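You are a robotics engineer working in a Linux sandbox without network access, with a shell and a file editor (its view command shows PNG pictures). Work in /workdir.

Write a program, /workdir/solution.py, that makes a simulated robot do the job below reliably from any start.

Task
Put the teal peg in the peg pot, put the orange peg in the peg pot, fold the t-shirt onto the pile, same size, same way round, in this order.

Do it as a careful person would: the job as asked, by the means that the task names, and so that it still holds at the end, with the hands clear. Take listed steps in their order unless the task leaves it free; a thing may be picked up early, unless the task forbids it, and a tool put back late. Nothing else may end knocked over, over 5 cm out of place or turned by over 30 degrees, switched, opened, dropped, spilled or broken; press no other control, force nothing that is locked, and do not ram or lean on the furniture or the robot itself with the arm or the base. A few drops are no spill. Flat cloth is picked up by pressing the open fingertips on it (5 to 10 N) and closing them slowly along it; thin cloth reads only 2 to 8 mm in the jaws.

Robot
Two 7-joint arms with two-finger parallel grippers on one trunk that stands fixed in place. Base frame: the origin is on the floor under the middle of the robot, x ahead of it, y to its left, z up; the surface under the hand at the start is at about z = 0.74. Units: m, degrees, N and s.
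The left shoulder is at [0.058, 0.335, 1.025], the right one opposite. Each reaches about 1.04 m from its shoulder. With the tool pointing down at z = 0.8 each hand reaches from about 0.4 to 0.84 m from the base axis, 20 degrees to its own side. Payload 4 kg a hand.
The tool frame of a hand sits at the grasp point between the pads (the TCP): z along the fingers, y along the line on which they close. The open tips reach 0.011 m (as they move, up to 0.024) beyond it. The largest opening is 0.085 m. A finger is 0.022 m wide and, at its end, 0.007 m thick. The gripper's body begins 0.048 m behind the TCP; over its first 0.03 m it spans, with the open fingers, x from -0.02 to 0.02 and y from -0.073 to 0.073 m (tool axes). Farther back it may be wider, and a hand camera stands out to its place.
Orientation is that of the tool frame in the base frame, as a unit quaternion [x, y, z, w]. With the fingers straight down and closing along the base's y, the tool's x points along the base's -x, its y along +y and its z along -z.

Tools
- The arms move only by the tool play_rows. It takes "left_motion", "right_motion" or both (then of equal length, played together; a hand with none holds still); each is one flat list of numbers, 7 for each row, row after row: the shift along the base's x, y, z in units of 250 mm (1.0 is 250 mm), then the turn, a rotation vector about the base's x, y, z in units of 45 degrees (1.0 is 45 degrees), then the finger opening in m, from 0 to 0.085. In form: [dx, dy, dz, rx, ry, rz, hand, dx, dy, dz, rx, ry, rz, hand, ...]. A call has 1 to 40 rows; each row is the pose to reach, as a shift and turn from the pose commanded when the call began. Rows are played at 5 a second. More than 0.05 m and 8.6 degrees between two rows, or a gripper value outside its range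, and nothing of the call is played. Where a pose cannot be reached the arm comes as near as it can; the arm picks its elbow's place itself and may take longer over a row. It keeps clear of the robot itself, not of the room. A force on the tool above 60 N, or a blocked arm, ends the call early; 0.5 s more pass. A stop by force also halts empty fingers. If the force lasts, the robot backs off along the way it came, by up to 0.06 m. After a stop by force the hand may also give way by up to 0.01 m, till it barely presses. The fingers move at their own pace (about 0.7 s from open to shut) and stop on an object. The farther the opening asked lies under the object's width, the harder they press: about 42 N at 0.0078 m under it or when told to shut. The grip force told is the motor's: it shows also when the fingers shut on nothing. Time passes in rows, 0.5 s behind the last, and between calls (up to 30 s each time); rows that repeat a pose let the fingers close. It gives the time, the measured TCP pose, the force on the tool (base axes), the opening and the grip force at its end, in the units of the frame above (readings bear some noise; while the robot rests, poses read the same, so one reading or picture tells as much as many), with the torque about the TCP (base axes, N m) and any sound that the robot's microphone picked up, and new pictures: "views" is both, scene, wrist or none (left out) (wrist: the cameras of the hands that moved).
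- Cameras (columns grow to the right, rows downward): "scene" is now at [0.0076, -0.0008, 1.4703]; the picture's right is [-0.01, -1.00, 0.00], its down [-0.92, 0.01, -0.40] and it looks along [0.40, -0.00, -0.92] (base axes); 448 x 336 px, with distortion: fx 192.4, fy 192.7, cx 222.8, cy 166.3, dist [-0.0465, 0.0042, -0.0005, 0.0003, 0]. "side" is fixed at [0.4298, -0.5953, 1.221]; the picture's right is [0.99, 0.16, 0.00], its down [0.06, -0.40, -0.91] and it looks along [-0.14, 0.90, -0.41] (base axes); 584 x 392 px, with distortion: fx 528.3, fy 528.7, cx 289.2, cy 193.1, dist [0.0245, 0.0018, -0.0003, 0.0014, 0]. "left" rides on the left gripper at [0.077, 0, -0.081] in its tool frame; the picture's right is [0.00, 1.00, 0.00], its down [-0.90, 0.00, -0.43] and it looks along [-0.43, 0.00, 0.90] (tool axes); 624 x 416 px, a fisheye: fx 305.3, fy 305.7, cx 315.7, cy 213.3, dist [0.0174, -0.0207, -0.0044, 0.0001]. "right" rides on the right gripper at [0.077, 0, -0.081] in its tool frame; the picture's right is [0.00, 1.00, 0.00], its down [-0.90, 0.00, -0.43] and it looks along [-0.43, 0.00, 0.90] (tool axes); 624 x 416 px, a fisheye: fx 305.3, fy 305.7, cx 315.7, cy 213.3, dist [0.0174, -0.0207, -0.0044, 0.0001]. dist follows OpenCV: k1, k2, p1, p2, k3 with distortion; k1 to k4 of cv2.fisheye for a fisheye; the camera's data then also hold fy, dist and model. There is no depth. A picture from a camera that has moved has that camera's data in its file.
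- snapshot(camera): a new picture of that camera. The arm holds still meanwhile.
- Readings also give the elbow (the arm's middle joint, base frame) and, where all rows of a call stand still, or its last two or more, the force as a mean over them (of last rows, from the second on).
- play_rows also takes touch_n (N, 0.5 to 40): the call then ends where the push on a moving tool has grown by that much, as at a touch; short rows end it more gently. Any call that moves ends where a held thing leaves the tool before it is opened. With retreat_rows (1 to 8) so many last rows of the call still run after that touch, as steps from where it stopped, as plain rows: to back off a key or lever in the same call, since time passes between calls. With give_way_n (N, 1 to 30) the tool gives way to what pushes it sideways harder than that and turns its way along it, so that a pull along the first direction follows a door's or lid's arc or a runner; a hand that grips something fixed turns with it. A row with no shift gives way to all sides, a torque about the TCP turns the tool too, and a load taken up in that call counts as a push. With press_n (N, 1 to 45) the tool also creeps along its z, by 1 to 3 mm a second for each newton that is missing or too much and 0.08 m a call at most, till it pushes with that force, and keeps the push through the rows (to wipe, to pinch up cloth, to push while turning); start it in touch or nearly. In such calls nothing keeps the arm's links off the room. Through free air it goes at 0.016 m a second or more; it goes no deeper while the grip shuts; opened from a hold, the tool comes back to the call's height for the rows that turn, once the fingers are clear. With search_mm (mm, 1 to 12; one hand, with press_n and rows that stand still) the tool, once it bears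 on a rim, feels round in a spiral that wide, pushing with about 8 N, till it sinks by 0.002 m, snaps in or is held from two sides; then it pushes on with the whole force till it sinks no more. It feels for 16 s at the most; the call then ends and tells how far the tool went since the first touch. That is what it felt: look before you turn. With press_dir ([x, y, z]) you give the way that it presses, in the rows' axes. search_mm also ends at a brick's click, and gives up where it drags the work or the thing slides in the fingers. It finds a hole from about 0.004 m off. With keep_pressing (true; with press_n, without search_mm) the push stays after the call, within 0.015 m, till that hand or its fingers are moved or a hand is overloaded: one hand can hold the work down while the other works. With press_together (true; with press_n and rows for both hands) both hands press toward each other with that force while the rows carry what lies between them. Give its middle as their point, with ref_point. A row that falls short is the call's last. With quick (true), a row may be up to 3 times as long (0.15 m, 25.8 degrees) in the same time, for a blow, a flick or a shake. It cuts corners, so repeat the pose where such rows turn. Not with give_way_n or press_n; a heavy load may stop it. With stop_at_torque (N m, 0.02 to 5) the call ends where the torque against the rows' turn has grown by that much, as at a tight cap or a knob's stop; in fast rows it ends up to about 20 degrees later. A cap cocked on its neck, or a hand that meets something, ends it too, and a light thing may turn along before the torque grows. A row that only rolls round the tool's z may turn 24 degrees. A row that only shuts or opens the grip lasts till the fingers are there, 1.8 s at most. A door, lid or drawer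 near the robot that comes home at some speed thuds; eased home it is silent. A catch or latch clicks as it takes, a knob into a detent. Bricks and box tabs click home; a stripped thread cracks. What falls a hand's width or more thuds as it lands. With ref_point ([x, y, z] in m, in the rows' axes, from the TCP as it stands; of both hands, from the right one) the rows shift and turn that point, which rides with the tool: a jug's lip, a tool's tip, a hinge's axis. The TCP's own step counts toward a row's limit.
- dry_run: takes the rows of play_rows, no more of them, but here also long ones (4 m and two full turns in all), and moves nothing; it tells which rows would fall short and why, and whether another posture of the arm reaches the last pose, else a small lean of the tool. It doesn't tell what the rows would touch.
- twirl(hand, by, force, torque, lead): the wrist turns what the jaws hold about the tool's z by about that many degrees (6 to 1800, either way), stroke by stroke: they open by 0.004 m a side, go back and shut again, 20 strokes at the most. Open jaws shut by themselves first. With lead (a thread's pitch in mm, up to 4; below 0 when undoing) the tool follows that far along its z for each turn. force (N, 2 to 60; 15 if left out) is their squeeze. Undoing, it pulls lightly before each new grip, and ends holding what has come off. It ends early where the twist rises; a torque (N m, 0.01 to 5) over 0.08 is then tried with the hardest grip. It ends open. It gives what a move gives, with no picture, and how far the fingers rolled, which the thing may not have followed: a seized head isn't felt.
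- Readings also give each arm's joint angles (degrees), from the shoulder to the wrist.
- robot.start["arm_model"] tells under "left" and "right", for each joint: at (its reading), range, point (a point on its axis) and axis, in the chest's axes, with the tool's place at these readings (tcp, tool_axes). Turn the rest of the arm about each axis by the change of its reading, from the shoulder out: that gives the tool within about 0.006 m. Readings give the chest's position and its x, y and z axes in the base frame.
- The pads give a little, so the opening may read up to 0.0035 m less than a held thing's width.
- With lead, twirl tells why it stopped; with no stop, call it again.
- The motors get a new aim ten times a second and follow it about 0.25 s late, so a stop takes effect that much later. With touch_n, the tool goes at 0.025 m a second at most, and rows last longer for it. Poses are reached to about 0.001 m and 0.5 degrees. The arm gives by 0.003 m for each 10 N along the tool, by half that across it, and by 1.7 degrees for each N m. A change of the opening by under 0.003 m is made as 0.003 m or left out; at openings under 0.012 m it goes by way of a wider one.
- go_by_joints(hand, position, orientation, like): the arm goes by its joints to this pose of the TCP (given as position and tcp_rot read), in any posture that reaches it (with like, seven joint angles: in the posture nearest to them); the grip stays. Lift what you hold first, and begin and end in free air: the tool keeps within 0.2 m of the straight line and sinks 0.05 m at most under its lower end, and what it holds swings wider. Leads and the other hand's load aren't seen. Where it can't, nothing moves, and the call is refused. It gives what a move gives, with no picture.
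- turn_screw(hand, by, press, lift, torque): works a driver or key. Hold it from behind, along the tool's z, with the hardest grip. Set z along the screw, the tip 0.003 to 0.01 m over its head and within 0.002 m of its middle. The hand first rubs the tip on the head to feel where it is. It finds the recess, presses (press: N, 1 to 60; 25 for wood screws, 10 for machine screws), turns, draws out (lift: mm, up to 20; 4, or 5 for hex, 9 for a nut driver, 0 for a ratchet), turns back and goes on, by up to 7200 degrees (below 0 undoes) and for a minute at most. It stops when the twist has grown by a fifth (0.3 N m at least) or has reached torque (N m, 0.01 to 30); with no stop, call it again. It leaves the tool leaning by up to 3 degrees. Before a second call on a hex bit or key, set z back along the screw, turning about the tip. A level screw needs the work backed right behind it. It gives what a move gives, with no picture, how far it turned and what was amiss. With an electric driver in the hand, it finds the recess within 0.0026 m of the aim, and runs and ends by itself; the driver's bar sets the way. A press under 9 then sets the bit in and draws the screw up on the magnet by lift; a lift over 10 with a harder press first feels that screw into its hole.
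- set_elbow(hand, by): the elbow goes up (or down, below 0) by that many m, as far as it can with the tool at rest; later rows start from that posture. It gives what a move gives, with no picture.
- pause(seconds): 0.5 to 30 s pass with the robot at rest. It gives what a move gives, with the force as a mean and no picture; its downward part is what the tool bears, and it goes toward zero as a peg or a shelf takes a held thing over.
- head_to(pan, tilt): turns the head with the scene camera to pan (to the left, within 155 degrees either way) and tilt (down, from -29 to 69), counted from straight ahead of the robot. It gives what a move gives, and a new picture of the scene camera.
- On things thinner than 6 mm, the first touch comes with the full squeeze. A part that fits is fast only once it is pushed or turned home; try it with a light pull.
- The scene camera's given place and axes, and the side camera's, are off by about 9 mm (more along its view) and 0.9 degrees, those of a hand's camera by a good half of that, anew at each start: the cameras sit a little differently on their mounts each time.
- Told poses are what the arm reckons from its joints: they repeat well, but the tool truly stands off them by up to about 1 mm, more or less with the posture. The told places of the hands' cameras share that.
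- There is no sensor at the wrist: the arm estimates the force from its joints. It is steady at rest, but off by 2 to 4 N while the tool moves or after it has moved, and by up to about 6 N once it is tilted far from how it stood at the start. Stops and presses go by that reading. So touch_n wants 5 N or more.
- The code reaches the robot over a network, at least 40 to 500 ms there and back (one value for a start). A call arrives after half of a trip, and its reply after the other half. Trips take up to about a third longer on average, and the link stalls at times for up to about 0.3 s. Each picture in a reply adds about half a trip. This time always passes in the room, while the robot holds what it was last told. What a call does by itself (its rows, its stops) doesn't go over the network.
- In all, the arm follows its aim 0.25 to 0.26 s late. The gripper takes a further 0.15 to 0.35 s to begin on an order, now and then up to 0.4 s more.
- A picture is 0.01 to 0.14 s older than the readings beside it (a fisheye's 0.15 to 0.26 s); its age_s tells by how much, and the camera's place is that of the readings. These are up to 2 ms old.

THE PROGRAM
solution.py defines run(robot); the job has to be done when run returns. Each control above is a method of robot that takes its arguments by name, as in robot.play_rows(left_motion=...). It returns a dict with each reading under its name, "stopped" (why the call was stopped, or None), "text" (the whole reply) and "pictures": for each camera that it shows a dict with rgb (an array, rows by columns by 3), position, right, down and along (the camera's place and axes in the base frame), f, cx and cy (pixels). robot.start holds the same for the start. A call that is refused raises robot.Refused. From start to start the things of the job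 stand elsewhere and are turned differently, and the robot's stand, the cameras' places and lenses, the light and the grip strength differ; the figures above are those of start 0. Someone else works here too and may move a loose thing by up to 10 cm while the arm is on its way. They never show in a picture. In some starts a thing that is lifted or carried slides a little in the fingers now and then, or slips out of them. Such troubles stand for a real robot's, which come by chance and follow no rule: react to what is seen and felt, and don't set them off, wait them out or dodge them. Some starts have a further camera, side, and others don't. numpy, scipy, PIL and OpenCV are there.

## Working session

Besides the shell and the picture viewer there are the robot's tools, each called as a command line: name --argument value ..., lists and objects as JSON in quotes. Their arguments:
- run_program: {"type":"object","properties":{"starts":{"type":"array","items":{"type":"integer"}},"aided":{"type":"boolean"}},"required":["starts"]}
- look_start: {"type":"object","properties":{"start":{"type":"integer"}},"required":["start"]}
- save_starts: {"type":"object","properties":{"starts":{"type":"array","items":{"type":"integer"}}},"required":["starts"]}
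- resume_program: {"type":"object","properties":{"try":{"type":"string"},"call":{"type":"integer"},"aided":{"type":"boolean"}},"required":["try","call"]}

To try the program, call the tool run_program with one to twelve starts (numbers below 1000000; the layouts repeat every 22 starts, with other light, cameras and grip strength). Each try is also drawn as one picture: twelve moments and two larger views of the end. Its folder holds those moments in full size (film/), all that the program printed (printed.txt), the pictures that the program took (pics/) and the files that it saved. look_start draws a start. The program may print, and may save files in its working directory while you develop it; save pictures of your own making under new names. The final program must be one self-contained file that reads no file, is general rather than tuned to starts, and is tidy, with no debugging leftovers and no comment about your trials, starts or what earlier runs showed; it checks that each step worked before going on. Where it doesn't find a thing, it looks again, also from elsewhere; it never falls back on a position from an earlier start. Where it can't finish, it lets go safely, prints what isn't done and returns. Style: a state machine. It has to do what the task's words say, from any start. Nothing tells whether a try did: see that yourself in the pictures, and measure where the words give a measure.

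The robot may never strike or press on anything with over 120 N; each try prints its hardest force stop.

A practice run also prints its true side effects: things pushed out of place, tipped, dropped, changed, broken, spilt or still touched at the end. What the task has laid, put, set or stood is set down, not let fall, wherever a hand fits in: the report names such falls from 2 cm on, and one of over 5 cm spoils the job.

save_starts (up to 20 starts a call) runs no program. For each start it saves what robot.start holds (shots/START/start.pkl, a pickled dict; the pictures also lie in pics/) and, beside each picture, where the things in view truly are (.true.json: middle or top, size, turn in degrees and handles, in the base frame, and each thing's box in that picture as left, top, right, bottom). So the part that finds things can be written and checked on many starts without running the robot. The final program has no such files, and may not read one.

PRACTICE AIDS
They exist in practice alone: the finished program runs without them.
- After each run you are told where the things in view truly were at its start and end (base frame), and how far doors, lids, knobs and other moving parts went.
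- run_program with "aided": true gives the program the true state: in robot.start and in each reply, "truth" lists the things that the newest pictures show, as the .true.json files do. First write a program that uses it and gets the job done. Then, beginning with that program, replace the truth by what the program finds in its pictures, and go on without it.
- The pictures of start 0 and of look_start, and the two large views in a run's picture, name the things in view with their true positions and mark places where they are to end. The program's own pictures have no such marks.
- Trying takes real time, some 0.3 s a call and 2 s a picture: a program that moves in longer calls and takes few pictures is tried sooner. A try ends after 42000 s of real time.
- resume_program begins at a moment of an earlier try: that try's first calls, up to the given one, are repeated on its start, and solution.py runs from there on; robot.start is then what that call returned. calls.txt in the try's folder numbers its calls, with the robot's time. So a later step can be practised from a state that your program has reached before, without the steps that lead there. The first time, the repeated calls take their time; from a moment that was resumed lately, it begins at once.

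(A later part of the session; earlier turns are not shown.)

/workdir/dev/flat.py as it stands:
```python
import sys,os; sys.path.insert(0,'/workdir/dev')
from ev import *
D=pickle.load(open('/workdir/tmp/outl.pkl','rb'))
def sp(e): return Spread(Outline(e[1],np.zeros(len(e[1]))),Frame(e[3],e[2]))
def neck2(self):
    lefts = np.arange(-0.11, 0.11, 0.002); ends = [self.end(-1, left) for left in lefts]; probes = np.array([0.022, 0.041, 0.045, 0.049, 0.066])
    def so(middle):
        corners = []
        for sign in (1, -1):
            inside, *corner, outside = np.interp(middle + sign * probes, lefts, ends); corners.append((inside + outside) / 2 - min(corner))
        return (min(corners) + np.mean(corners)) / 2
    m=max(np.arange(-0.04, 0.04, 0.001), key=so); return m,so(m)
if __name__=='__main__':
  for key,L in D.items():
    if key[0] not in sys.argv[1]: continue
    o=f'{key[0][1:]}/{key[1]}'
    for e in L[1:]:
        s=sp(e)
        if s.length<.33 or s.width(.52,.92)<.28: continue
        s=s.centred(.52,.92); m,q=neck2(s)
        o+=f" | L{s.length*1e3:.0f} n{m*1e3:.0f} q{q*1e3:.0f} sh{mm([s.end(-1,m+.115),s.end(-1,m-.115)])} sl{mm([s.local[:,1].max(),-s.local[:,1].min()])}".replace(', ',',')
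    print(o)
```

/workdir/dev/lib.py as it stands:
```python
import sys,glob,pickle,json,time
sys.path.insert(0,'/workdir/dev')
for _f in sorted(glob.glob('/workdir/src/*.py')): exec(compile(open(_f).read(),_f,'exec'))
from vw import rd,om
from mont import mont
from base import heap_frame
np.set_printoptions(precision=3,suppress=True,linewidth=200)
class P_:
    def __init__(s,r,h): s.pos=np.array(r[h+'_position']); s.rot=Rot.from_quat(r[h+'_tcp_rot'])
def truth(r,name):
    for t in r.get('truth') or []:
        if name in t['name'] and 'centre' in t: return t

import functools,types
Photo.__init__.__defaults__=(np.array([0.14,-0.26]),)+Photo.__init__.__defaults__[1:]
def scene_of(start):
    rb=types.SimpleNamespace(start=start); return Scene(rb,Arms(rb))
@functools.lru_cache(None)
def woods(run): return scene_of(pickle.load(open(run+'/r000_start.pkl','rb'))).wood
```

```bash
cd /workdir; cat src/20_vision.py src/30_things.py
```

```text
# ---------------------------------------------------------------- pictures

TABLE = 0.74

# Colours by log(red / green) and log(blue / green), both counted from the table's wood.
COLOURS = {
    "wood": lambda r, b: (abs(r) < 0.075) & (abs(b) < 0.09),
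    "yellow": lambda r, b: (b < -0.24) & (r > -0.2) & (r < 0.06 - 0.2 * b),
    "orange": lambda r, b: (b < -0.14) & (r > 0.08 - 0.25 * b) & (r < 0.32 - 0.6 * b),
    "red": lambda r, b: (r > 0.3) & (b > 0.1),
    "teal": lambda r, b: (r < -0.5) & (b > 0.12) & (b < 0.2 - 0.25 * r),
    "blue": lambda r, b: (r < -0.3) & (b > 0.42) & (r > -0.9),
    "slate": lambda r, b: (abs(r + 0.27) < 0.08) & (abs(b - 0.36) < 0.07),
}


@dataclass(frozen=True, eq=False)
class Frame:
    """Level axes: `ahead` points along the angle and `left` a quarter turn further."""
    origin: np.ndarray
    angle: float

    @property
    def ahead(self):
        return unit(self.angle)

    @property
    def left(self):
        return unit(self.angle + 90)

    def point(self, ahead, left):
        return self.origin + np.multiply.outer(ahead, self.ahead) + np.multiply.outer(left, self.left)

    def local(self, points):
        return (np.asarray(points) - self.origin) @ np.array([self.ahead, self.left]).T


@dataclass(frozen=True, eq=False)
class Box:
    """A level rectangle, whose length lies along its frame."""
    frame: Frame
    length: float
    width: float

    @property
    def centre(self):
        return self.frame.origin

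    def distance(self, points):
        """How far points lie outside it; below zero for those inside."""
        beyond = abs(self.frame.local(points)) - [self.length / 2, self.width / 2]
        return np.linalg.norm(np.maximum(beyond, 0), axis=-1) + np.minimum(beyond.max(axis=-1), 0)


class Outline:
    """The closed border of a patch in the base frame, as evenly spaced points."""
    SPACING = 0.001

    def __init__(self, points, hidden):
        ring = np.vstack([points, points[:1]])
        way = np.concatenate([[0], np.cumsum(np.linalg.norm(np.diff(ring, axis=0), axis=1))])
        steps = np.linspace(0, way[-1], max(8, int(way[-1] / self.SPACING)), endpoint=False)
        self.points = np.stack([np.interp(steps, way, ring[:, k]) for k in (0, 1)], -1)
        self.hidden = np.interp(steps, way[:-1], hidden) > 0.5
        self.polygon = self.points.astype(np.float32)
        moments = cv2.moments(self.polygon * 1000)
        self.area = moments["m00"] / 1e6
        self.centre = np.array([moments["m10"], moments["m01"]]) / max(moments["m00"], 1e-9) / 1000

    def holds(self, point):
        return cv2.pointPolygonTest(self.polygon, (float(point[0]), float(point[1])), False) > 0

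    def box(self, angle):
        """The box around it that lies along angle."""
        frame = Frame(self.centre, angle)
        local = frame.local(self.points)
        low, high = local.min(axis=0), local.max(axis=0)
        return Box(Frame(frame.point(*(low + high) / 2), angle), *(high - low))

    def tightest_box(self):
        angle = cv2.minAreaRect(self.polygon)[2]
        return max(self.box(angle), self.box(angle + 90), key=lambda box: box.length)

    def long_axis(self):
        moments = cv2.moments(cv2.convexHull(self.polygon * 1000))
        return math.degrees(math.atan2(2 * moments["mu11"], moments["mu20"] - moments["mu02"])) / 2


class Photo:
    """A picture and its camera.

    wood is about the tint in which this camera shows the table. offset corrects the
    camera's place, in the picture's axes. From the row that shows the point
    `fingertips` downward, a hand's picture counts as hidden.
    """

    def __init__(self, picture, wood=np.zeros(2), offset=np.zeros(3), fingertips=None):
        self.data = picture
        self.axes = np.array([picture["right"], picture["down"], picture["along"]], float)
        self.position = np.array(picture["position"]) + offset @ self.axes
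        self.rgb = cv2.GaussianBlur(picture["rgb"].astype(np.float32), (0, 0), 0.7)
        logs = np.log(self.rgb + 4)
        self.raw_tint = logs[..., [0, 2]] - logs[..., [1]]
        self.bright = self.rgb[..., 1] > 70
        for spread in (0.08, 0.06, 0.05):
            near = (np.linalg.norm(self.raw_tint - wood, axis=-1) < spread) & self.bright
            if near.sum() > 500:
                wood = np.median(self.raw_tint[near], axis=0)
        self.tint = np.moveaxis(self.raw_tint - wood, -1, 0)
        self.lit = self.rgb.max(axis=-1) > 40
        rows, columns = np.indices(self.lit.shape)
        self.clear = np.ones_like(self.lit)
        if fingertips is not None:
            self.clear = ((np.hypot(columns - picture["cx"], rows - picture["cy"]) < 1.03 * picture["f"])
                          & (rows < self.project(fingertips)[1] - 5))

    def project(self, points):
        """The pixels at which points of the base frame show."""
        x, y, z = np.moveaxis((np.asarray(points, float) - self.position) @ self.axes.T, -1, 0)
        k = self.data["dist"]
        if self.data["model"] == "fisheye":
            radius = np.hypot(x, y) + 1e-12
            angle = np.minimum(np.arctan2(radius, z), 1.5)
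            scale = angle * np.polyval([*k[::-1], 1], angle ** 2) / radius
            u, v = x * scale, y * scale
        else:
            x, y = x / np.maximum(z, 1e-3), y / np.maximum(z, 1e-3)
            square = np.minimum(x * x + y * y, 4.0)
            scale = np.polyval([k[4], k[1], k[0], 1], square)
            u = x * scale + 2 * k[2] * x * y + k[3] * (square + 2 * x * x)
            v = y * scale + 2 * k[3] * x * y + k[2] * (square + 2 * y * y)
        return np.stack([self.data["f"] * u + self.data["cx"], self.data["fy"] * v + self.data["cy"]], -1)

    def ground(self, pixels, height):
        """Where the lines of sight through pixels meet the level plane at that height."""
        data = self.data
        lens = np.array([[data["f"], 0, data["cx"]], [0, data["fy"], data["cy"]], [0, 0, 1]], float)
        undistort = cv2.fisheye.undistortPoints if data["model"] == "fisheye" else cv2.undistortPoints
        flat = undistort(np.asarray(pixels, float).reshape(-1, 1, 2), lens, np.array(data["dist"], float))[:, 0]
        rays = np.column_stack([np.clip(flat, -10, 10), np.ones(len(flat))]) @ self.axes
        return self.position[:2] + rays[:, :2] * ((height - self.position[2]) / np.minimum(rays[:, 2:], -0.2))

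    def mask(self, *colours):
        return self.lit & np.any([COLOURS[colour](*self.tint) for colour in colours], axis=0)

    def outlines(self, colour, height, join=3, trim=1):
        """The patches of a colour, laid on the level plane at that height; the largest first."""
        mask = cv2.morphologyEx((self.mask(colour) & self.clear).astype(np.uint8), cv2.MORPH_CLOSE, disc(join))
        mask = cv2.morphologyEx(mask, cv2.MORPH_OPEN, disc(trim))
        return trace(mask, self.clear, lambda pixels: self.ground(pixels, height))

    def sample(self, layer, points):
        pixels = self.project(points).astype(np.float32)
        return cv2.remap(layer.astype(np.float32), pixels[..., 0], pixels[..., 1], cv2.INTER_LINEAR)

    def shows(self, mask, points):
        return self.sample(mask, points) > 0.5

    def commonest_tint(self, points):
        tints = self.sample(self.raw_tint, points)[self.shows(self.bright, points)]
        alike = np.linalg.norm(tints[:, None] - tints[::5], axis=-1) < 0.04
        return np.median(tints[alike[:, alike.sum(axis=0).argmax()]], axis=0)


def level_grid(centre, half, count, height):
    """A square of points about centre; the rows run along x."""
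    steps = np.linspace(-half, half, count)
    x, y = np.meshgrid(centre[0] + steps, centre[1] + steps)
    return np.dstack([x, y, np.full_like(x, height)])


def trace(mask, clear, to_ground):
    """The outlines of a mask's patches; where they border on what isn't clear, they are hidden."""
    blind = cv2.dilate((~clear).astype(np.uint8), disc(5), borderType=cv2.BORDER_CONSTANT, borderValue=1)
    fine = cv2.resize(mask.astype(np.uint8) * 255, None, fx=3, fy=3, interpolation=cv2.INTER_LINEAR) > 100
    found = []
    for border in cv2.findContours(fine.astype(np.uint8), cv2.RETR_EXTERNAL, cv2.CHAIN_APPROX_NONE)[0]:
        if len(border) >= 16:
            columns, rows = border[:, 0].T
            cells = ndimage.gaussian_filter1d((border[:, 0] - 1) / 3, 2, axis=0, mode="wrap")
            found.append(Outline(to_ground(cells), blind[rows // 3, columns // 3]))
    return sorted(found, key=lambda outline: -outline.area)


def disc(size):
    return cv2.getStructuringElement(cv2.MORPH_ELLIPSE, (size, size))


def mount_offset(picture, pose, opening):
    """How far a hand's camera sits from its told place, judged by the fingertips that it shows.

    Also gives how clearly the faintest edge of the fingertips stands out from what lies behind.
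    """
    photo = Photo(picture)
    tip, front = tip_reach(opening), FINGER_WIDTH / 2
    edges = []
    for side in (1, -1):
        inner, outer = side * opening / 2, side * (opening / 2 + FINGER_THICKNESS)
        corners = np.array([[front, outer, tip - 0.008], [front, outer, tip], [front, inner, tip],
                            [-front, inner, tip], [-front, inner, tip - 0.015]])[::side]
        edges += [np.linspace(a, b, 8)[1:-1] for a, b in zip(corners, corners[1:])]
    points = pose.pos + pose.rot.apply(np.concatenate(edges)).reshape(len(edges), -1, 3)
    along = np.diff(photo.project(points[:, [0, -1]]), axis=1)
    outward = along[..., ::-1] * [-1, 1] / np.linalg.norm(along, axis=-1, keepdims=True)
    light = np.log(photo.rgb[..., 0] + 30)

    def contrast(offsets, gap):
        pixels = photo.project(points - (offsets @ photo.axes)[..., None, None, :])
        outside, inside = (ndimage.map_coordinates(light, np.moveaxis((pixels + s * outward)[..., ::-1], -1, 0),
                                                   order=1, mode="nearest") for s in (gap, -gap))
        return np.clip(outside - inside, -0.4, 0.6).mean(axis=-1)

    best = np.zeros(3)
    for span, count, gap in ((0.016, 33, 3.0), (0.002, 11, 2.0), (0.0006, 7, 1.2)):
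        steps = np.linspace(-span, span, count)
        offsets = best + np.stack(np.meshgrid(steps, steps, steps), -1).reshape(-1, 3)
        best = offsets[contrast(offsets, gap).mean(axis=-1).argmax()]
    return best, contrast(best, 3.0).min()


# ---------------------------------------------------------------- the things on the table

PEGS = ("teal", "orange")
CLOTH = TABLE + 0.004
NEAREST_WORK = 0.31
PEG_LENGTH, PEG_WIDTH, PEG_MIDDLE = 0.076, 0.022, TABLE + 0.013
POT_FLOOR, POT_RIM = TABLE + 0.010, TABLE + 0.046
MAT_TOP = TABLE + 0.006
PILE_SIDE, PILE_TOP = TABLE + 0.042, TABLE + 0.051
PILE_BOARD = 0.02


def find_table(photo):
    """The table's top; its frame looks from the front edge to the back."""
    patches = photo.outlines("wood", TABLE, join=3, trim=7)
    if not patches or patches[0].area < 0.25:
        return None
    hull = cv2.convexHull(patches[0].polygon)[:, 0].astype(float)
    ring = cv2.approxPolyDP(hull.astype(np.float32), 0.012, True)[:, 0].astype(float)
    sides = [(a, b) for a, b in zip(ring, np.roll(ring, -1, axis=0))
             if unit(heading(b - a) + 90) @ a > 0]
    if not sides:
        return None
    a, b = max(sides, key=lambda side: np.linalg.norm(side[1] - side[0]))
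    return patches[0].box(heading(b - a) + 90)


def patches_in(photo, colour, height, region, but=None, **shaping):
    """The patches of a colour whose middles lie in one box and well clear of another."""
    return [outline for outline in photo.outlines(colour, height, **shaping)
            if region.distance(outline.centre) < 0 and (but is None or but.distance(outline.centre) > 0.03)]


def spot(photo, colour, height, region, least_area, but=None):
    patches = patches_in(photo, colour, height, region, but)
    return patches[0] if patches and patches[0].area > least_area else None


def find_peg(photo, colour, table):
    for outline in patches_in(photo, colour, PEG_MIDDLE, table, join=7, trim=2):
        box = outline.box(outline.long_axis())
        if not outline.hidden.any() and abs(box.length - PEG_LENGTH) < 0.016 and 0.012 < box.width < 0.04:
            return box
    return None


def find_pot(photo, table, pile):
    outline = spot(photo, "red", POT_RIM, table, 0.006, pile)
    return outline.tightest_box() if outline and not outline.hidden.any() else None


def find_mat(photo, table):
    patches = patches_in(photo, "slate", MAT_TOP, table, join=3, trim=5)
    return patches[0].tightest_box() if patches and patches[0].area > 0.004 else None


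def find_pile(photo, table):
    """The pile's top shirt; its frame looks toward the collar, which lies away from the print."""
    outline = spot(photo, "blue", PILE_SIDE, table, 0.02)
    if outline is None or outline.hidden.any():
        return None
    box = outline.tightest_box()
    prints = [patch for patch in photo.outlines("red", PILE_TOP) if box.distance(patch.centre) < -0.02]
    if not prints:
        return None
    turn = 180 if box.frame.local(prints[0].centre)[0] > 0 else 0
    return Box(Frame(box.centre, wrap(box.frame.angle + turn)), box.length, box.width)


def find_shirt(photos, centre, height):
    """The outline of the yellow cloth about centre, from pictures that may each show a part of it."""
    cell, half = 0.0015, 260
    points = level_grid(centre, half * cell, 2 * half + 1, height)
    clear = np.array([photo.shows(photo.clear, points) for photo in photos])
    yellow = np.array([photo.shows(photo.mask("yellow"), points) for photo in photos]) & clear
    mask = (yellow.any(axis=0) & (yellow | ~clear).all(axis=0)).astype(np.uint8)
    mask = cv2.morphologyEx(cv2.morphologyEx(mask, cv2.MORPH_CLOSE, disc(5)), cv2.MORPH_OPEN, disc(3))
    found = trace(mask, clear.any(axis=0), lambda cells: centre + (cells - half) * cell)
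    return found[0] if found and found[0].area > 0.01 else None


def farthest_corners(outline, across):
    """Where to grip the two corners that lie farthest apart, best along `across`."""
    hull = cv2.convexHull(outline.polygon, returnPoints=False)[:, 0]
    points = outline.points[hull]
    inward = ndimage.uniform_filter1d(outline.points, 81, axis=0, mode="wrap")[hull] - points
    sharpness = np.linalg.norm(inward, axis=1)
    spans = points[:, None] - points
    score = np.linalg.norm(spans, axis=-1) + 0.15 * spans @ across + 0.7 * (sharpness[:, None] + sharpness)
    pair = np.unravel_index(score.argmax(), score.shape)
    return {hand: beside_corner(outline, hull[index], inward[index]) for hand, index in zip(HANDS, pair)}


def beside_corner(outline, index, inward):
    """A frame on the straighter edge of a corner of the cloth, a little way from it, that looks into the cloth."""
    corner = outline.points[index]
    edges = [outline.points.take(index + way * np.arange(8, 80), axis=0, mode="wrap") for way in (1, -1)]
    edge = min(edges, key=lambda edge: np.linalg.svd(edge - edge.mean(axis=0), compute_uv=False)[1])[:50]
    line = Frame(edge.mean(axis=0), heading(edge[25:].mean(axis=0) - edge[:25].mean(axis=0)))
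    return Frame(line.point(line.local(corner)[0] + 0.023, 0), line.angle + 90 * np.sign(line.left @ inward))


class Spread:
    """Cloth that lies spread out, measured in a frame that looks along it from its near end."""

    def __init__(self, outline, frame):
        self.outline = outline
        self.frame = Frame(frame.point(frame.local(outline.points)[:, 0].min(), 0), frame.angle)
        self.local = self.frame.local(outline.points)
        self.length, self.span = np.ptp(self.local, axis=0)

    def extreme(self, way, ahead=(-1, 1), left=(-1, 1)):
        """The point (ahead, left) that lies farthest along `way` within those bounds."""
        inside = ((self.local >= [ahead[0], left[0]]) & (self.local <= [ahead[1], left[1]])).all(axis=1)
        return self.local[np.where(inside, self.local @ way, self.local @ way - 10).argmax()]

    def side(self, sign, ahead):
        """How far out the left (+1) or right (-1) edge lies at that distance from the near end."""
        return sign * self.extreme([0, sign], ahead=(ahead - 0.003, ahead + 0.003))[1]

    def end(self, sign, left):
        """Where the far (+1) or near (-1) end lies at that distance from the middle line."""
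        return self.extreme([sign, 0], left=(left - 0.003, left + 0.003))[0]

    def centred(self, first, last):
        """Measured anew from the line midway between its sides, taken over that share of its length."""
        spread = self
        for _ in range(2):
            ahead = np.linspace(first, last, 15) * spread.length
            middle = [(spread.side(1, a) - spread.side(-1, a)) / 2 for a in ahead]
            slope = np.clip(stats.siegelslopes(middle, ahead)[0], -0.15, 0.15)
            offset = np.median(middle - slope * ahead)
            frame = Frame(spread.frame.point(0, offset), spread.frame.angle + math.degrees(math.atan(slope)))
            spread = Spread(self.outline, frame)
        return spread

    def collar(self):
        """How far to the left the collar lies, or None if its two corners don't stand out from the near end."""
        lefts = np.arange(-0.11, 0.11, 0.002)
        ends = [self.end(-1, left) for left in lefts]
        probes = np.array([0.022, 0.041, 0.045, 0.049, 0.066])

        def standing_out(middle):
            corners = []
            for sign in (1, -1):
                inside, *corner, outside = np.interp(middle + sign * probes, lefts, ends)
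                corners.append((inside + outside) / 2 - min(corner))
            return (min(corners) + np.mean(corners)) / 2

        middle = max(np.arange(-0.04, 0.04, 0.001), key=standing_out)
        return middle if standing_out(middle) > 0.0053 else None

    def neck(self):
        return self.collar() or 0.0

    def shoulders_out(self):
        """Whether both shoulders slope away from the neck no more than they are cut to."""
        return all(self.end(-1, self.neck() + left) < 0.08 for left in (0.115, -0.115))

    def shoulder(self, sign, distance):
        """The frame that looks into the cloth from the left (+1) or right (-1) shoulder, that far from the neck."""
        neck = np.array([self.end(-1, self.neck()), self.neck()])
        spokes = self.local - neck
        spoke = spokes[(abs(np.linalg.norm(spokes, axis=1) - distance) + (sign * spokes[:, 1] < 0)).argmin()]
        return Frame(self.frame.point(*neck + spoke), self.frame.angle + heading(spoke) - sign * 83)

    def through_neck(self):
        """Measured anew from the line that runs from the collar through the middle of the body."""
        neck, belly = self.frame.point(0, self.neck()), self.frame.point(0.8 * self.length, 0)
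        return Spread(self.outline, Frame(neck, self.frame.angle + wrap(heading(belly - neck) - self.frame.angle)))

    def flank(self, sign, ahead, turn):
        """The frame on the left (+1) or right (-1) edge, that far from the near end and turned that far inward."""
        return Frame(self.frame.point(ahead, sign * self.side(sign, ahead)), self.frame.angle - sign * turn)

    def edge(self, sign, through, skew=0):
        """The frame that looks in from the left (+1) or right (-1) edge, along a line through a point."""
        turned = Spread(self.outline, Frame(through, self.frame.angle + skew))
        ahead = turned.frame.local(through)[0]
        return Frame(turned.frame.point(ahead, sign * turned.side(sign, ahead)), turned.frame.angle - 90 * sign)

    def width(self, first, last):
        ahead = np.linspace(first, last, 15) * self.length
        return np.median([self.side(1, a) + self.side(-1, a) for a in ahead])
```

```bash
cd /workdir; cat dev/ed.py; cat dev/foot.py; cat dev/ev.py; cat dev/neck3.py
```

```text
def edit(f,*pairs):
    f='/workdir/'+f; s=open(f).read()
    for a,b in pairs:
        assert s.count(a)==1,(f,a,s.count(a))
        s=s.replace(a,b)
    open(f,'w').write(s)


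# ---- development harness
import time, os, re, sys, pickle, traceback
T0 = time.time()
N = int(re.search(r"start(\d+)", os.getcwd()).group(1))
LOG = open('log.txt', 'w')
TAG = ['init']; CNT = [0]
def log(*a):
    print(*a, file=LOG, flush=True)
class Spy:
    def __init__(s, robot):
        s.r = robot; s.start = robot.start; s.Refused = robot.Refused
    def __getattr__(s, name):
        f = getattr(s.r, name)
        def g(**k):
            CNT[0] += 1
            try: r = f(**k)
            except s.Refused as e:
                log(CNT[0], TAG[0], name, 'REFUSED', e); raise
            n = max([len(k[m]) // 7 for m in ('left_motion', 'right_motion') if m in k], default=0)
            who = sys._getframe(1); chain = []
            while who and len(chain) < 6:
                chain.append(who.f_code.co_name); who = who.f_back
            chain = [c for c in chain if c not in ('play', 'move', 'g', 'run', '<lambda>', 'w')][:2]
            if 'left_position' in r:
                log(f"{CNT[0]} [+{time.time()-T0:.0f}] {TAG[0]} {'<'.join(chain)} {name} n{n} t{r['time_s']} {r['stopped'] or ''}",
                    *[f"| {h[0]} {np.round(r[h+'_position'],3).tolist()} F{r[h+'_wrist_force']} w{r[h+'_gripper_width']} j{np.round(r[h+'_joint angles']).astype(int).tolist()}" for h in HANDS if name != 'play_rows' or h + '_motion' in k])
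            for l in r['text'].split('\n'):
                if not re.match(r'(time_s|left_|right_|left joints|right joints|chest|head pan)', l): log('     !', l[:300])
            if r.get('pictures'):
                for t in r.get('truth') or []:
                    if 'yellow' in t['name'] and 'own_corners' in t: log('      TRUE own', t['own_corners'], 'neck', t['neck'], 'open', t['lies_open'], 'top', t['top_z'], 'corners', t['corners']); break
                pickle.dump(r, open(f'r{CNT[0]:03d}_{TAG[0]}.pkl', 'wb'))
            return r
        return g
def _wrap_state(name):
    f = getattr(Job, name)
    def w(self):
        TAG[0] = name; log('==', name); return f(self)
    w.__name__ = name; setattr(Job, name, w)
for _n, _v in list(vars(Job).items()):
    if callable(_v) and hasattr(_v, '__code__') and _v.__code__.co_argcount == 1 and _n not in ('run', 'not_done', 'first_ready'): _wrap_state(_n)
_smooth = Job.smooth_out
def smooth_out(self):
    r = _smooth(self)
    return self.free_shoulders if FORCE and not self.visits[self.free_shoulders] else r
Job.smooth_out = smooth_out
_recover = Job.recover
def recover(self, state):
    log('== RECOVER', traceback.format_exc().split('\n')[-6:-2]); return _recover(self, state)
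Job.recover = recover
_carry = Handling.carry
def carry(self, *a, **k):
    _carry(self, *a, **k)
    if (SNAP or TAG[0] == 'free_shoulders') and 'side' in self.arms.robot.start['pictures']: self.arms.robot.snapshot(camera='side')
Handling.carry = carry
_pinch = Handling.pinch
def pinch(self, grips, *a, **k):
    c = CNT[0] + 1; ok = _pinch(self, grips, *a, **k)
    log('    PINCH', dict(tag=TAG[0], call=c, hands={h: (p.tips.round(4).tolist(), round(float(p.yaw), 1), float(p.grip), float(self.arms.width(h))) for h, p in ((h, g.pose) for h, g in ok.items())}))
    return ok
Handling.pinch = pinch
_flight = Transfer.flight
def flight(self):
    log('    SHORT', round(float(self.shortfall), 3), self.skew, self.behind); return _flight(self)
Transfer.flight = flight
_shift = Stacking.shift
def shift(self, outline, by):
    log('    SHIFT', np.round(by, 4).tolist()); return _shift(self, outline, by)
Stacking.shift = shift
_finish = Job.finish
def finish(self):
    log('    STACKED', self.stacked)
    while NUDGES:
        TAG[0] = 'nudge'; pile = self.scene.pile
        outline = find_shirt(self.scene.photos, pile.centre, PILE_TOP + 0.012)
        self.stacking.shift(outline, pile.frame.point(*NUDGES.pop(0)) - pile.centre); self.scene.on_pile()
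    return _finish(self)
Job.finish = finish
def _spy_result(cls, name):
    f = getattr(cls, name)
    def w(self, *a, **k):
        v = f(self, *a, **k)
        d = lambda fr: dict(origin=np.round(fr.origin, 4).tolist(), angle=round(float(fr.angle), 1))
        if isinstance(v, Frame): log('   ', name, d(v))
        elif isinstance(v, Box): log('   ', name, a[0], d(v.frame), round(v.length, 3), round(v.width, 3))
        elif isinstance(v, Spread): log('   ', name, d(v.frame), 'len', round(v.length, 3), 'area', round(v.outline.area, 4))
        pickle.dump({h: self.offset[h] for h in HANDS}, open('offsets.pkl', 'wb'))
        return v
    setattr(cls, name, w)
for _n in ('lane', 'search', 'spread'): _spy_result(Scene, _n)
def resume(robot, batch, call, state):
    d = f'/workdir/runs/{batch}_start{N}'
    first = pickle.load(open(d + '/r000_start.pkl', 'rb')); pickle.dump(first, open('r000_start.pkl', 'wb'))
    spy = Spy(robot); spy.start = {**first, **robot.start, 'pictures': first['pictures']}; CNT[0] = call
    job = Job(spy); scene = job.scene; spy.start = first; scene.wood = Job(spy).scene.wood; job.arms.reading = robot.start
    scene.offset = pickle.load(open(d + '/offsets.pkl', 'rb')); scene.clarity = both(lambda h: 1.0)
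    scene.table = find_table(Photo(first['pictures']['scene'], scene.wood['scene']))
    keep = {}
    for l in open(d + '/log.txt'):
        m = re.match(r'(\d+) \[', l)
        if m and int(m.group(1)) > call: break
        m = re.match(r' +(search \w+|spread) (\{.*\}) (?:len )?(\S+) (?:area )?(\S+)', l)
        if m: keep[m.group(1)] = l; f = eval(m.group(2)); keep[m.group(1), 0] = Box(Frame(np.array(f['origin']), f['angle']), float(m.group(3)), float(m.group(4)))
    for k, l in keep.items():
        if isinstance(k, str): log(l.rstrip())
    scene.pile, scene.pot = keep['search pile', 0], keep['search pot', 0]; scene.mat = scene.pot
    scene.roughly.update(pile=scene.pile.centre, pot=scene.pot.centre)
    b = keep['spread', 0]
    pickle.dump(robot.start, open(f'r{call:03d}_resumed.pkl', 'wb')); pickle.dump(scene.offset, open('offsets.pkl', 'wb'))
    if all(h in robot.start['pictures'] for h in HANDS):
        job.shirt = Spread(find_shirt([scene.photo(h) for h in HANDS], b.frame.point(b.length / 2, 0), CLOTH), b.frame)
        job.shirt = job.shirt.centred(*((0.52, 0.92) if 'side' in state or 'smooth' in state else (0.15, 0.8))) if state != 'fold_right_side' else job.shirt
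    job.survey = getattr(job, state)
    try: job.run()
    except Stuck as reason: print('Stuck:', reason)
_run = run
def run(robot):
    globals().update(VAR.get(N, {})); log(VAR.get(N, {}))
    try:
        if N in RESUME: return resume(robot, *RESUME[N])
        pickle.dump(robot.start, open('r000_start.pkl', 'wb'))
        _run(Spy(robot))
    except Exception:
        log(traceback.format_exc()); print(traceback.format_exc()[-300:])
# evaluation from pics/ alone: ev.py BATCH [starts] cols [stages]
import sys,os; sys.path.insert(0,'/workdir/dev')
from lib import *
MOUNT=np.array([[0,1,0],[-.9028,0,-.4301],[-.4301,0,.9028]])
def pic(f):
    d=json.load(open(f[:-4]+'.json')); d['rgb']=cv2.imread(f)[...,::-1].copy(); return d
def pose_of(d):
    A=np.array([d['right'],d['down'],d['along']]); R=Rot.from_matrix(A.T@MOUNT); return types.SimpleNamespace(rot=R,pos=np.array(d['position'])-R.apply(CAMERA))
class Run:
    def __init__(s,b,n):
        s.dir=f'/workdir/runs/{b}_start{n}'; s.looks={}
        for f in sorted(glob.glob(s.dir+'/pics/*.png')):
            k,c=os.path.basename(f)[:-4].split('_')
            if c in HANDS: s.looks.setdefault(int(k),{})[c]=f
        P={h:pic(s.looks[0][h]) for h in HANDS}; u=np.mean([pose_of(P[h]).pos for h in HANDS],0)[:2]; g=level_grid(u+.15*unit(heading(u)),.28,45,TABLE)
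        s.wood={h:Photo(P[h]).commonest_tint(g) for h in HANDS}; s.off={}
        for h in HANDS:
            c=[]
            for k in [k for k in s.looks if k and h in s.looks[k]][:4]:
                d=pic(s.looks[k][h]); c.append(mount_offset(d,pose_of(d),.085))
                if c[-1][1]>.3: break
            s.off[h]=max(c,key=lambda t:t[1])[0]
    def photos(s,k):
        out=[]
        for h,f in s.looks[k].items():
            d=pic(f); p=pose_of(d); out.append(Photo(d,s.wood[h],s.off[h],p.pos+p.rot.apply([.011,0,tip_reach(.085)])))
        return out
def view(phs,fr,z,half,res):
    a,l=np.meshgrid(np.arange(half,-half,-res),np.arange(half,-half,-res),indexing='ij'); P3=np.dstack([fr.point(a,l),np.full_like(a,z)])
    im=np.zeros(a.shape+(3,),np.uint8); best=np.full(a.shape,9.)
    for ph in phs:
        uv=ph.project(P3).astype(np.float32); I=cv2.remap(np.ascontiguousarray(ph.data['rgb'][...,::-1]),uv[...,0],uv[...,1],cv2.INTER_CUBIC)
        d=np.linalg.norm(P3[...,:2]-ph.position[:2],axis=-1)+3*~ph.shows(ph.clear,P3); k=d<best; im[k]=I[k]; best[k]=d[k]
    return im,lambda q:np.round(np.stack([half-np.asarray(q)[...,1],half-np.asarray(q)[...,0]],-1)/res).astype(np.int32)
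ANY=Box(Frame(np.zeros(2),0),9,9); mm=lambda v:np.round(np.array(v)*1000).astype(int).tolist()
if __name__=='__main__':
  ims=[];lab=[]; mode=sys.argv[4] if len(sys.argv)>4 else 'end'
  for n in eval(sys.argv[2]):
    R=Run(sys.argv[1],n); two=[k for k in R.looks if k and len(R.looks[k])==2]
    if mode!='end':
        for k in (two if mode=='all' else [two[i] for i in eval(mode)]):
            phs=R.photos(k); c=np.mean([p.ground([[p.data['cx'],p.data['cy']*.6]],TABLE)[0] for p in phs],0); o=find_shirt(phs,c,CLOTH); c=o.centre if o else c
            ims.append(view(phs,Frame(c,0),.746,.28,.00175)[0]); lab.append(f'{n} {k}')
        continue
    pile=None; ends=[]
    for k in [k for k in R.looks if k>two[-1] and 'right' in R.looks[k]]:
        phs=R.photos(k); o=pile and find_shirt(phs,pile.centre,PILE_TOP+.012)
        if o and pile.distance(o.centre)<0: ends.append((k,phs,o))
        else: pile=find_pile(phs[0],ANY) or pile
    if not ends: print(n,'not on the pile'); continue
    for k,phs,o in ends:
        b=o.box(pile.frame.angle); L=pile.frame.local(o.points); lo,hi=L.min(0),L.max(0); h=np.array([pile.length,pile.width])/2
        print(n,'looks',len(two),'pile',mm(2*h),'size',mm([b.length,b.width]),'overhang back/collar',mm([-lo[0]-h[0],hi[0]-h[0]]),'right/left',mm([-lo[1]-h[1],hi[1]-h[1]]),'fill',round(o.area/b.length/b.width,2))
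    im,px=view(phs,pile.frame,.803,.16,.001); cv2.polylines(im,[px(np.array([[1,1],[1,-1],[-1,-1],[-1,1]])*h)],True,(255,0,0),1); ims.append(im); lab.append(f'{n}')
  cv2.imwrite('/workdir/tmp/a.png',mont(ims,int(sys.argv[3]),lab))
import sys; sys.path.insert(0,'/workdir/dev')
from flat import *
def q3(self):
    lefts = np.arange(-0.13, 0.13, 0.002); ends = [self.end(-1, left) for left in lefts]; probes = np.array([-0.023, -0.004, 0.0, 0.004, 0.021])
    def so(middle,half):
        corners = []
        for sign in (1, -1):
            inside, *corner, outside = np.interp(middle + sign * (half+probes), lefts, ends); corners.append((inside + outside) / 2 - min(corner))
        return (min(corners) + np.mean(corners)) / 2
    return max((so(m,h),m,h) for m in np.arange(-0.04, 0.04, 0.001) for h in (.045,.051,.057,.063))
R=[]
for key,L in D.items():
    for i,e in enumerate(L[2:]):
        s=sp(e)
        if s.length<.33 or s.width(.52,.92)<.28: continue
        s=s.centred(.52,.92); q,m,h=q3(s); R.append((round(q*1e3,1),f'{key[0][1:]}/{key[1]}#{i}',round(m*1e3),round(h*1e3),round(s.length*1e3)))
R.sort(); print(len(R)); print(*R[:22],sep='\n')
```

```bash
cd /workdir; cat dev/collect.py dev/flat.py dev/strips.py dev/cross.py; ls runs | tail -30; nproc
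```

```text
# caches the outlines of all two-handed looks: tmp/outl.pkl {(batch,start):[(k,points,handframe angle)]}
import sys,os; sys.path.insert(0,'/workdir/dev')
from ev import *
from multiprocessing import Pool
F='/workdir/tmp/outl.pkl'
def one(key):
    R=Run(*key); out=[]
    for k in [k for k in R.looks if k and len(R.looks[k])==2]:
        phs=R.photos(k); g=[p.ground([p.project(pose_of(p.data).pos+pose_of(p.data).rot.apply(CAMERA+.36*CLEAR_SIGHT))],CLOTH)[0] for p in phs]
        o=find_shirt(phs,np.mean(g,0),CLOTH)
        if o: out.append((k,o.points,heading(g[0]-g[1])-90,np.mean(g,0)))
    return key,out
if __name__=='__main__':
    D=pickle.load(open(F,'rb')) if os.path.exists(F) else {}
    keys=[(b,int(d.split('start')[-1])) for b in sys.argv[1].split(',') for d in sorted(glob.glob(f'/workdir/runs/{b}_start*'))]
    with Pool(2) as p: D.update(dict(p.map(one,[k for k in keys if k not in D])))
    pickle.dump(D,open(F,'wb'))
import sys,os; sys.path.insert(0,'/workdir/dev')
from ev import *
D=pickle.load(open('/workdir/tmp/outl.pkl','rb'))
def sp(e): return Spread(Outline(e[1],np.zeros(len(e[1]))),Frame(e[3],e[2]))
def neck2(self):
    lefts = np.arange(-0.11, 0.11, 0.002); ends = [self.end(-1, left) for left in lefts]; probes = np.array([0.022, 0.041, 0.045, 0.049, 0.066])
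    def so(middle):
        corners = []
        for sign in (1, -1):
            inside, *corner, outside = np.interp(middle + sign * probes, lefts, ends); corners.append((inside + outside) / 2 - min(corner))
        return (min(corners) + np.mean(corners)) / 2
    m=max(np.arange(-0.04, 0.04, 0.001), key=so); return m,so(m)
if __name__=='__main__':
  for key,L in D.items():
    if key[0] not in sys.argv[1]: continue
    o=f'{key[0][1:]}/{key[1]}'
    for e in L[1:]:
        s=sp(e)
        if s.length<.33 or s.width(.52,.92)<.28: continue
        s=s.centred(.52,.92); m,q=neck2(s)
        o+=f" | L{s.length*1e3:.0f} n{m*1e3:.0f} q{q*1e3:.0f} sh{mm([s.end(-1,m+.115),s.end(-1,m-.115)])} sl{mm([s.local[:,1].max(),-s.local[:,1].min()])}".replace(', ',',')
    print(o)
# fold lines of the strip and size of the packet, from the outline cache
import sys,os; sys.path.insert(0,'/workdir/dev')
from flat import *
A=[.06,.1,.16,.22,.3,.4]
for key,L in D.items():
    if key[0] not in sys.argv[1]: continue
    S=[sp(e) for e in L]
    pk=[i for i,s in enumerate(S) if i and s.length<.3 and s.span<.27]
    if not pk: continue
    i=pk[0]; flat=S[i-3].centred(.52,.92); f=flat.through_neck().frame
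    one,two=(Spread(S[k].outline,f) for k in (i-2,i-1)); p=S[i].centred(.15,.8); b=S[i].outline.tightest_box()
    print(f'{key[0][1:]}/{key[1]}','sl',mm([flat.local[:,1].max(),-flat.local[:,1].min()]),'L1',mm([one.side(1,a) for a in A]),'L2',mm([two.side(1,a) for a in A]),'R',mm([two.side(-1,a) for a in A]),'W',mm([two.side(1,a)+two.side(-1,a) for a in A]),'pk',mm([p.length,p.span,p.width(.15,.8),b.width]))
# the fold across: grips, hands at the end, true neck and hem corners before/after, in the frame of the hands' travel
import sys,re,glob,numpy as np
sys.path.insert(0,'/workdir/dev')
from lib import *
mm=lambda v:str(np.round(np.array(v)*1000).astype(int).tolist()).replace(', ',',')
for b in sys.argv[1].split(','):
  for d in sorted(glob.glob(f'/workdir/runs/{b}_start*')):
    L=open(d+'/log.txt').read().split('\n')
    i=[k for k,l in enumerate(L) if l.startswith('== fold_across')]
    if not i: continue
    i=i[0]; tr=lambda l:eval('('+re.search(r'own (.*) neck (.*) open',l).group(1)+','+re.search(r'own (.*) neck (.*) open',l).group(2)+')')
    try:
        t0=tr([l for l in L[:i] if 'TRUE' in l][-1]); t1=tr([l for l in L[i:] if 'TRUE' in l][0])
    except Exception as e: continue
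    P=eval([l for l in L[i:] if 'PINCH' in l][0].split('PINCH')[1])['hands']
    c=[l for l in L[i:] if 'carry<' in l][0]; E=np.array([eval(x) for x in re.findall(r'\| [lr] (\[[^]]*\])',c)])[:,:2]
    G=np.array([P[h][0][:2] for h in HANDS]); f=Frame(G.mean(0),heading(E.mean(0)-G.mean(0))); lo=lambda q:f.local(np.array(q)[...,:2])
    print(b[1:],d.split('start')[1],'x%.2f'%G.mean(0)[0],'yaw',round(P['left'][1]),'w',np.round([P[h][3]*1e3 for h in HANDS],1),'end',mm(lo(E)).replace('],[','|'),'neck',mm(lo(t0[1])),'>',mm(lo(t1[1])),'hem moved',mm((lo(t1[0][:2])-lo(t0[0][:2])).mean(0)))
016_start96
016_start98
016_start99
017_start200
017_start201
017_start202
017_start203
017_start204
017_start205
017_start206
017_start207
017_start208
017_start209
017_start210
017_start211
018_start14
019_start200
019_start204
019_start210
019_start311
019_start313
019_start317
019_start318
019_start319
019_start320
019_start326
019_start328
019_start329
020_start210
021_start210
2
```

```bash
cd /workdir; grep -h -A1 "set_peg" runs/019_start313/log.txt | cut -c1-220; for d in runs/019_start* runs/016_start* runs/015_start*; do echo -n "$(basename $d): "; grep "set_peg<put_peg" $d/log.txt | sed -E 's/.*play_rows n([0-9]+) t[0-9.]+ (.*)\| [lr] \[[^,]*, [^,]*, ([0-9.]+)\].*/\3/' | tr '\n' ' '; echo; done
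```

```text
13 [+134] put_teal_peg set_peg<put_peg play_rows n13 t39.7  | l [0.547, 0.28, 0.829] F[0.3, 0.2, -0.1] w0.0182 j[2, 44, -24, 92, 40, 59, -35]
14 [+145] put_teal_peg set_peg<put_peg play_rows n6 t41.7 stopped in row 4 (left hand): the force on the tool changed by as much as was asked; the commanded pose now lies on the row's line, as far along as the tool got |
     ! stopped in row 4 (left hand): the force on the tool changed by as much as was asked; the commanded pose now lies on the row's line, as far along as the tool got
15 [+151] put_teal_peg set_peg<put_peg play_rows n2 t42.8  | l [0.547, 0.279, 0.87] F[-0.4, -1.1, -0.4] w0.0182 j[2, 40, -25, 90, 37, 64, -31]
16 [+164] put_teal_peg look<close_in play_rows n7 t44.8  | l [0.513, 0.27, 0.962] F[0.5, -1.0, -0.7] w0.0182 j[-16, 29, -36, 91, 18, 66, -15]
--
17 [+171] put_teal_peg set_peg<put_peg play_rows n4 t46.2  | l [0.548, 0.286, 0.83] F[1.6, -0.7, 0.0] w0.0182 j[-14, 42, -30, 94, 26, 50, -16]
18 [+182] put_teal_peg set_peg<put_peg play_rows n6 t48.3 stopped in row 4 (left hand): the force on the tool changed by as much as was asked; the commanded pose now lies on the row's line, as far along as the tool got |
     ! stopped in row 4 (left hand): the force on the tool changed by as much as was asked; the commanded pose now lies on the row's line, as far along as the tool got
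19 [+187] put_teal_peg let_go<set_peg play_rows n1 t49.5  | l [0.548, 0.287, 0.801] F[0.0, -0.2, -0.1] w0.0274 j[-13, 45, -28, 96, 28, 46, -17]
20 [+193] put_teal_peg let_go<set_peg play_rows n3 t50.8  | l [0.548, 0.286, 0.902] F[-0.5, -0.9, -1.9] w0.0274 j[-15, 36, -32, 90, 21, 60, -12]
21 [+202] put_teal_peg look<close_in play_rows n4 t52.6  | l [0.512, 0.272, 0.961] F[0.0, -0.2, -0.6] w0.0851 j[-16, 29, -35, 91, 18, 66, -15]
--
27 [+252] put_orange_peg set_peg<put_peg play_rows n10 t64.4  | l [0.54, 0.247, 0.826] F[-0.4, -0.6, 1.5] w0.0179 j[-8, 42, -29, 95, 25, 50, -20]
28 [+268] put_orange_peg set_peg<put_peg play_rows n6 t67.5 stopped in row 6 (left hand): the force on the tool changed by as much as was asked; the commanded pose now lies on the row's line, as far along as the tool got
     ! stopped in row 6 (left hand): the force on the tool changed by as much as was asked; the commanded pose now lies on the row's line, as far along as the tool got
29 [+273] put_orange_peg let_go<set_peg play_rows n1 t68.7  | l [0.54, 0.248, 0.775] F[0.5, -0.2, 0.2] w0.027 j[-6, 47, -25, 97, 28, 42, -22]
30 [+277] put_orange_peg let_go<set_peg play_rows n3 t70.0  | l [0.54, 0.247, 0.876] F[0.2, -0.1, -1.3] w0.027 j[-9, 38, -30, 92, 22, 56, -17]
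31 [+284] put_orange_peg look<close_in play_rows n4 t71.4  | l [0.512, 0.272, 0.96] F[1.0, -0.3, 0.5] w0.0847 j[-14, 28, -33, 90, 17, 66, -15]
019_start200: 0.826 0.781 0.826 0.775 
019_start204: 0.827 0.776 0.828 0.787 
019_start210: 0.829 0.78 0.829 0.775 
019_start311: 0.827 0.78 0.827 0.776 0.826 0.774 0.826 0.774 
019_start313: 0.829 0.806 0.87 0.83 0.801 0.826 0.775 
019_start317: 0.829 0.775 0.828 0.78 
019_start318: 0.827 0.781 0.828 0.774 
019_start319: 0.826 0.781 0.826 0.78 
019_start320: 0.826 0.778 0.827 0.775 
019_start326: 0.827 0.774 0.825 0.774 
019_start328: 0.829 0.776 0.828 0.781 
019_start329: 0.829 0.782 0.828 0.776 
016_start100: 0.827 0.777 0.826 0.774 
016_start81: 0.826 0.776 0.827 0.774 
016_start84: 0.826 0.776 0.826 0.775 
016_start88: 0.825 0.78 0.826 0.778 
016_start89: 0.826 0.783 0.825 0.781 
016_start90: 0.827 0.781 0.826 0.776 
016_start91: 0.826 0.774 0.826 0.775 
016_start92: 0.827 0.775 0.826 0.775 
016_start94: 0.827 0.776 0.828 0.786 
016_start96: 0.826 0.775 0.827 0.775 
016_start98: 0.826 0.781 0.825 0.774 
016_start99: 0.826 0.781 0.825 0.781 
015_start14: grep: runs/015_start14/log.txt: No such file or directory
```

```bash
cd /workdir; grep -h "straighten pinch" runs/019_start*/log.txt runs/016_start*/log.txt | sed -E 's/ j\[.*//' | cut -c1-170 | head -60; grep -h "PINCH.*'stack'" runs/019_start*/log.txt runs/016_start*/log.txt | grep -oE "0\.05[0-9]*, 0\.[0-9]+" | tr '\n' ' '
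```

```text
127 [+6082] straighten pinch<pinch play_rows n7 t380.9  | r [0.761, -0.594, 0.852] F[-1.4, -0.5, 0.2] w0.05
128 [+6093] straighten pinch<pinch play_rows n2 t382.0  | r [0.761, -0.594, 0.822] F[0.7, 0.2, 1.9] w0.05
129 [+6155] straighten pinch<pinch play_rows n8 t384.4  | r [0.758, -0.576, 0.821] F[-2.5, -1.9, 6.1] w0.0043
130 [+6200] straighten pinch<pinch play_rows n4 t386.1  | r [0.761, -0.589, 0.837] F[-1.5, 0.9, 0.6] w0.0547
131 [+6212] straighten pinch<pinch play_rows n2 t387.2  | r [0.76, -0.59, 0.822] F[-0.6, 0.9, 0.2] w0.0547
132 [+6276] straighten pinch<pinch play_rows n8 t389.5  | r [0.757, -0.57, 0.82] F[-1.1, -1.9, 5.5] w0.0047
133 [+6315] straighten pinch<pinch play_rows n4 t391.0  | r [0.76, -0.584, 0.836] F[-0.1, 1.0, 0.4] w0.0605
134 [+6326] straighten pinch<pinch play_rows n2 t392.1  | r [0.76, -0.584, 0.822] F[-0.1, 0.0, 1.6] w0.0605
135 [+6384] straighten pinch<pinch play_rows n9 t394.7  | r [0.756, -0.563, 0.82] F[-1.7, -4.7, 4.6] w0.0043
136 [+6418] straighten pinch<pinch play_rows n4 t396.2  | r [0.759, -0.579, 0.838] F[-1.6, 2.1, -0.6] w0.0648
140 [+6457] straighten pinch<pinch play_rows n7 t403.5  | r [0.765, -0.566, 0.852] F[-1.7, -0.1, -0.5] w0.05
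141 [+6468] straighten pinch<pinch play_rows n2 t404.6  | r [0.765, -0.566, 0.822] F[-0.7, -0.7, 2.0] w0.05
142 [+6525] straighten pinch<pinch play_rows n8 t406.9  | r [0.763, -0.548, 0.82] F[-1.3, -2.4, 4.9] w0.0058
124 [+6125] straighten pinch<pinch play_rows n6 t384.7  | r [0.493, -0.718, 0.848] F[0.4, 0.0, 0.7] w0.05
125 [+6143] straighten pinch<pinch play_rows n2 t385.7  | r [0.493, -0.718, 0.82] F[-0.7, 0.6, 3.0] w0.0504
126 [+6225] straighten pinch<pinch play_rows n8 t387.8  | r [0.501, -0.704, 0.819] F[-0.6, -2.3, 11.9] w0.0083
108 [+4858] straighten pinch<pinch play_rows n6 t303.1  | r [0.789, -0.464, 0.849] F[0.3, -0.8, -1.2] w0.0503
109 [+4872] straighten pinch<pinch play_rows n2 t304.1  | r [0.789, -0.465, 0.819] F[0.0, 0.7, 1.6] w0.0507
110 [+4946] straighten pinch<pinch play_rows n8 t306.4  | r [0.794, -0.481, 0.821] F[-1.3, 4.3, 8.2] w0.0086
0.05, 0.0071 0.05, 0.0075 0.05, 0.008 0.05, 0.0072 0.055, 0.0065 0.05, 0.0061 0.05, 0.0068 0.05, 0.0072 0.05, 0.0072 0.05, 0.0068 0.05, 0.0067 0.05, 0.0078 0.05, 0.0076 0.05, 0.008 0.05, 0.0068 0.05, 0.0065 0.05, 0.0051 0.05, 0.0072 0.05, 0.0076 0.05, 0.0064 0.05, 0.0064 0.05, 0.008 0.05, 0.0053 0.05, 0.0086 0.05, 0.0062 0.05, 0.0068 0.05, 0.0052 0.05, 0.0076 0.05, 0.0069 0.05, 0.0067 0.05, 0.0064 0.05, 0.0068 0.05, 0.0065 0.05, 0.0064 0.05, 0.0064 0.05, 0.0073 0.05, 0.0077 0.05, 0.0076 0.05, 0.0088 0.05, 0.0064 0.05, 0.0071 0.05, 0.0072 0.05, 0.0076 0.05, 0.0067 0.05, 0.0073 0.05, 0.0068 0.05, 0.0068 
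```

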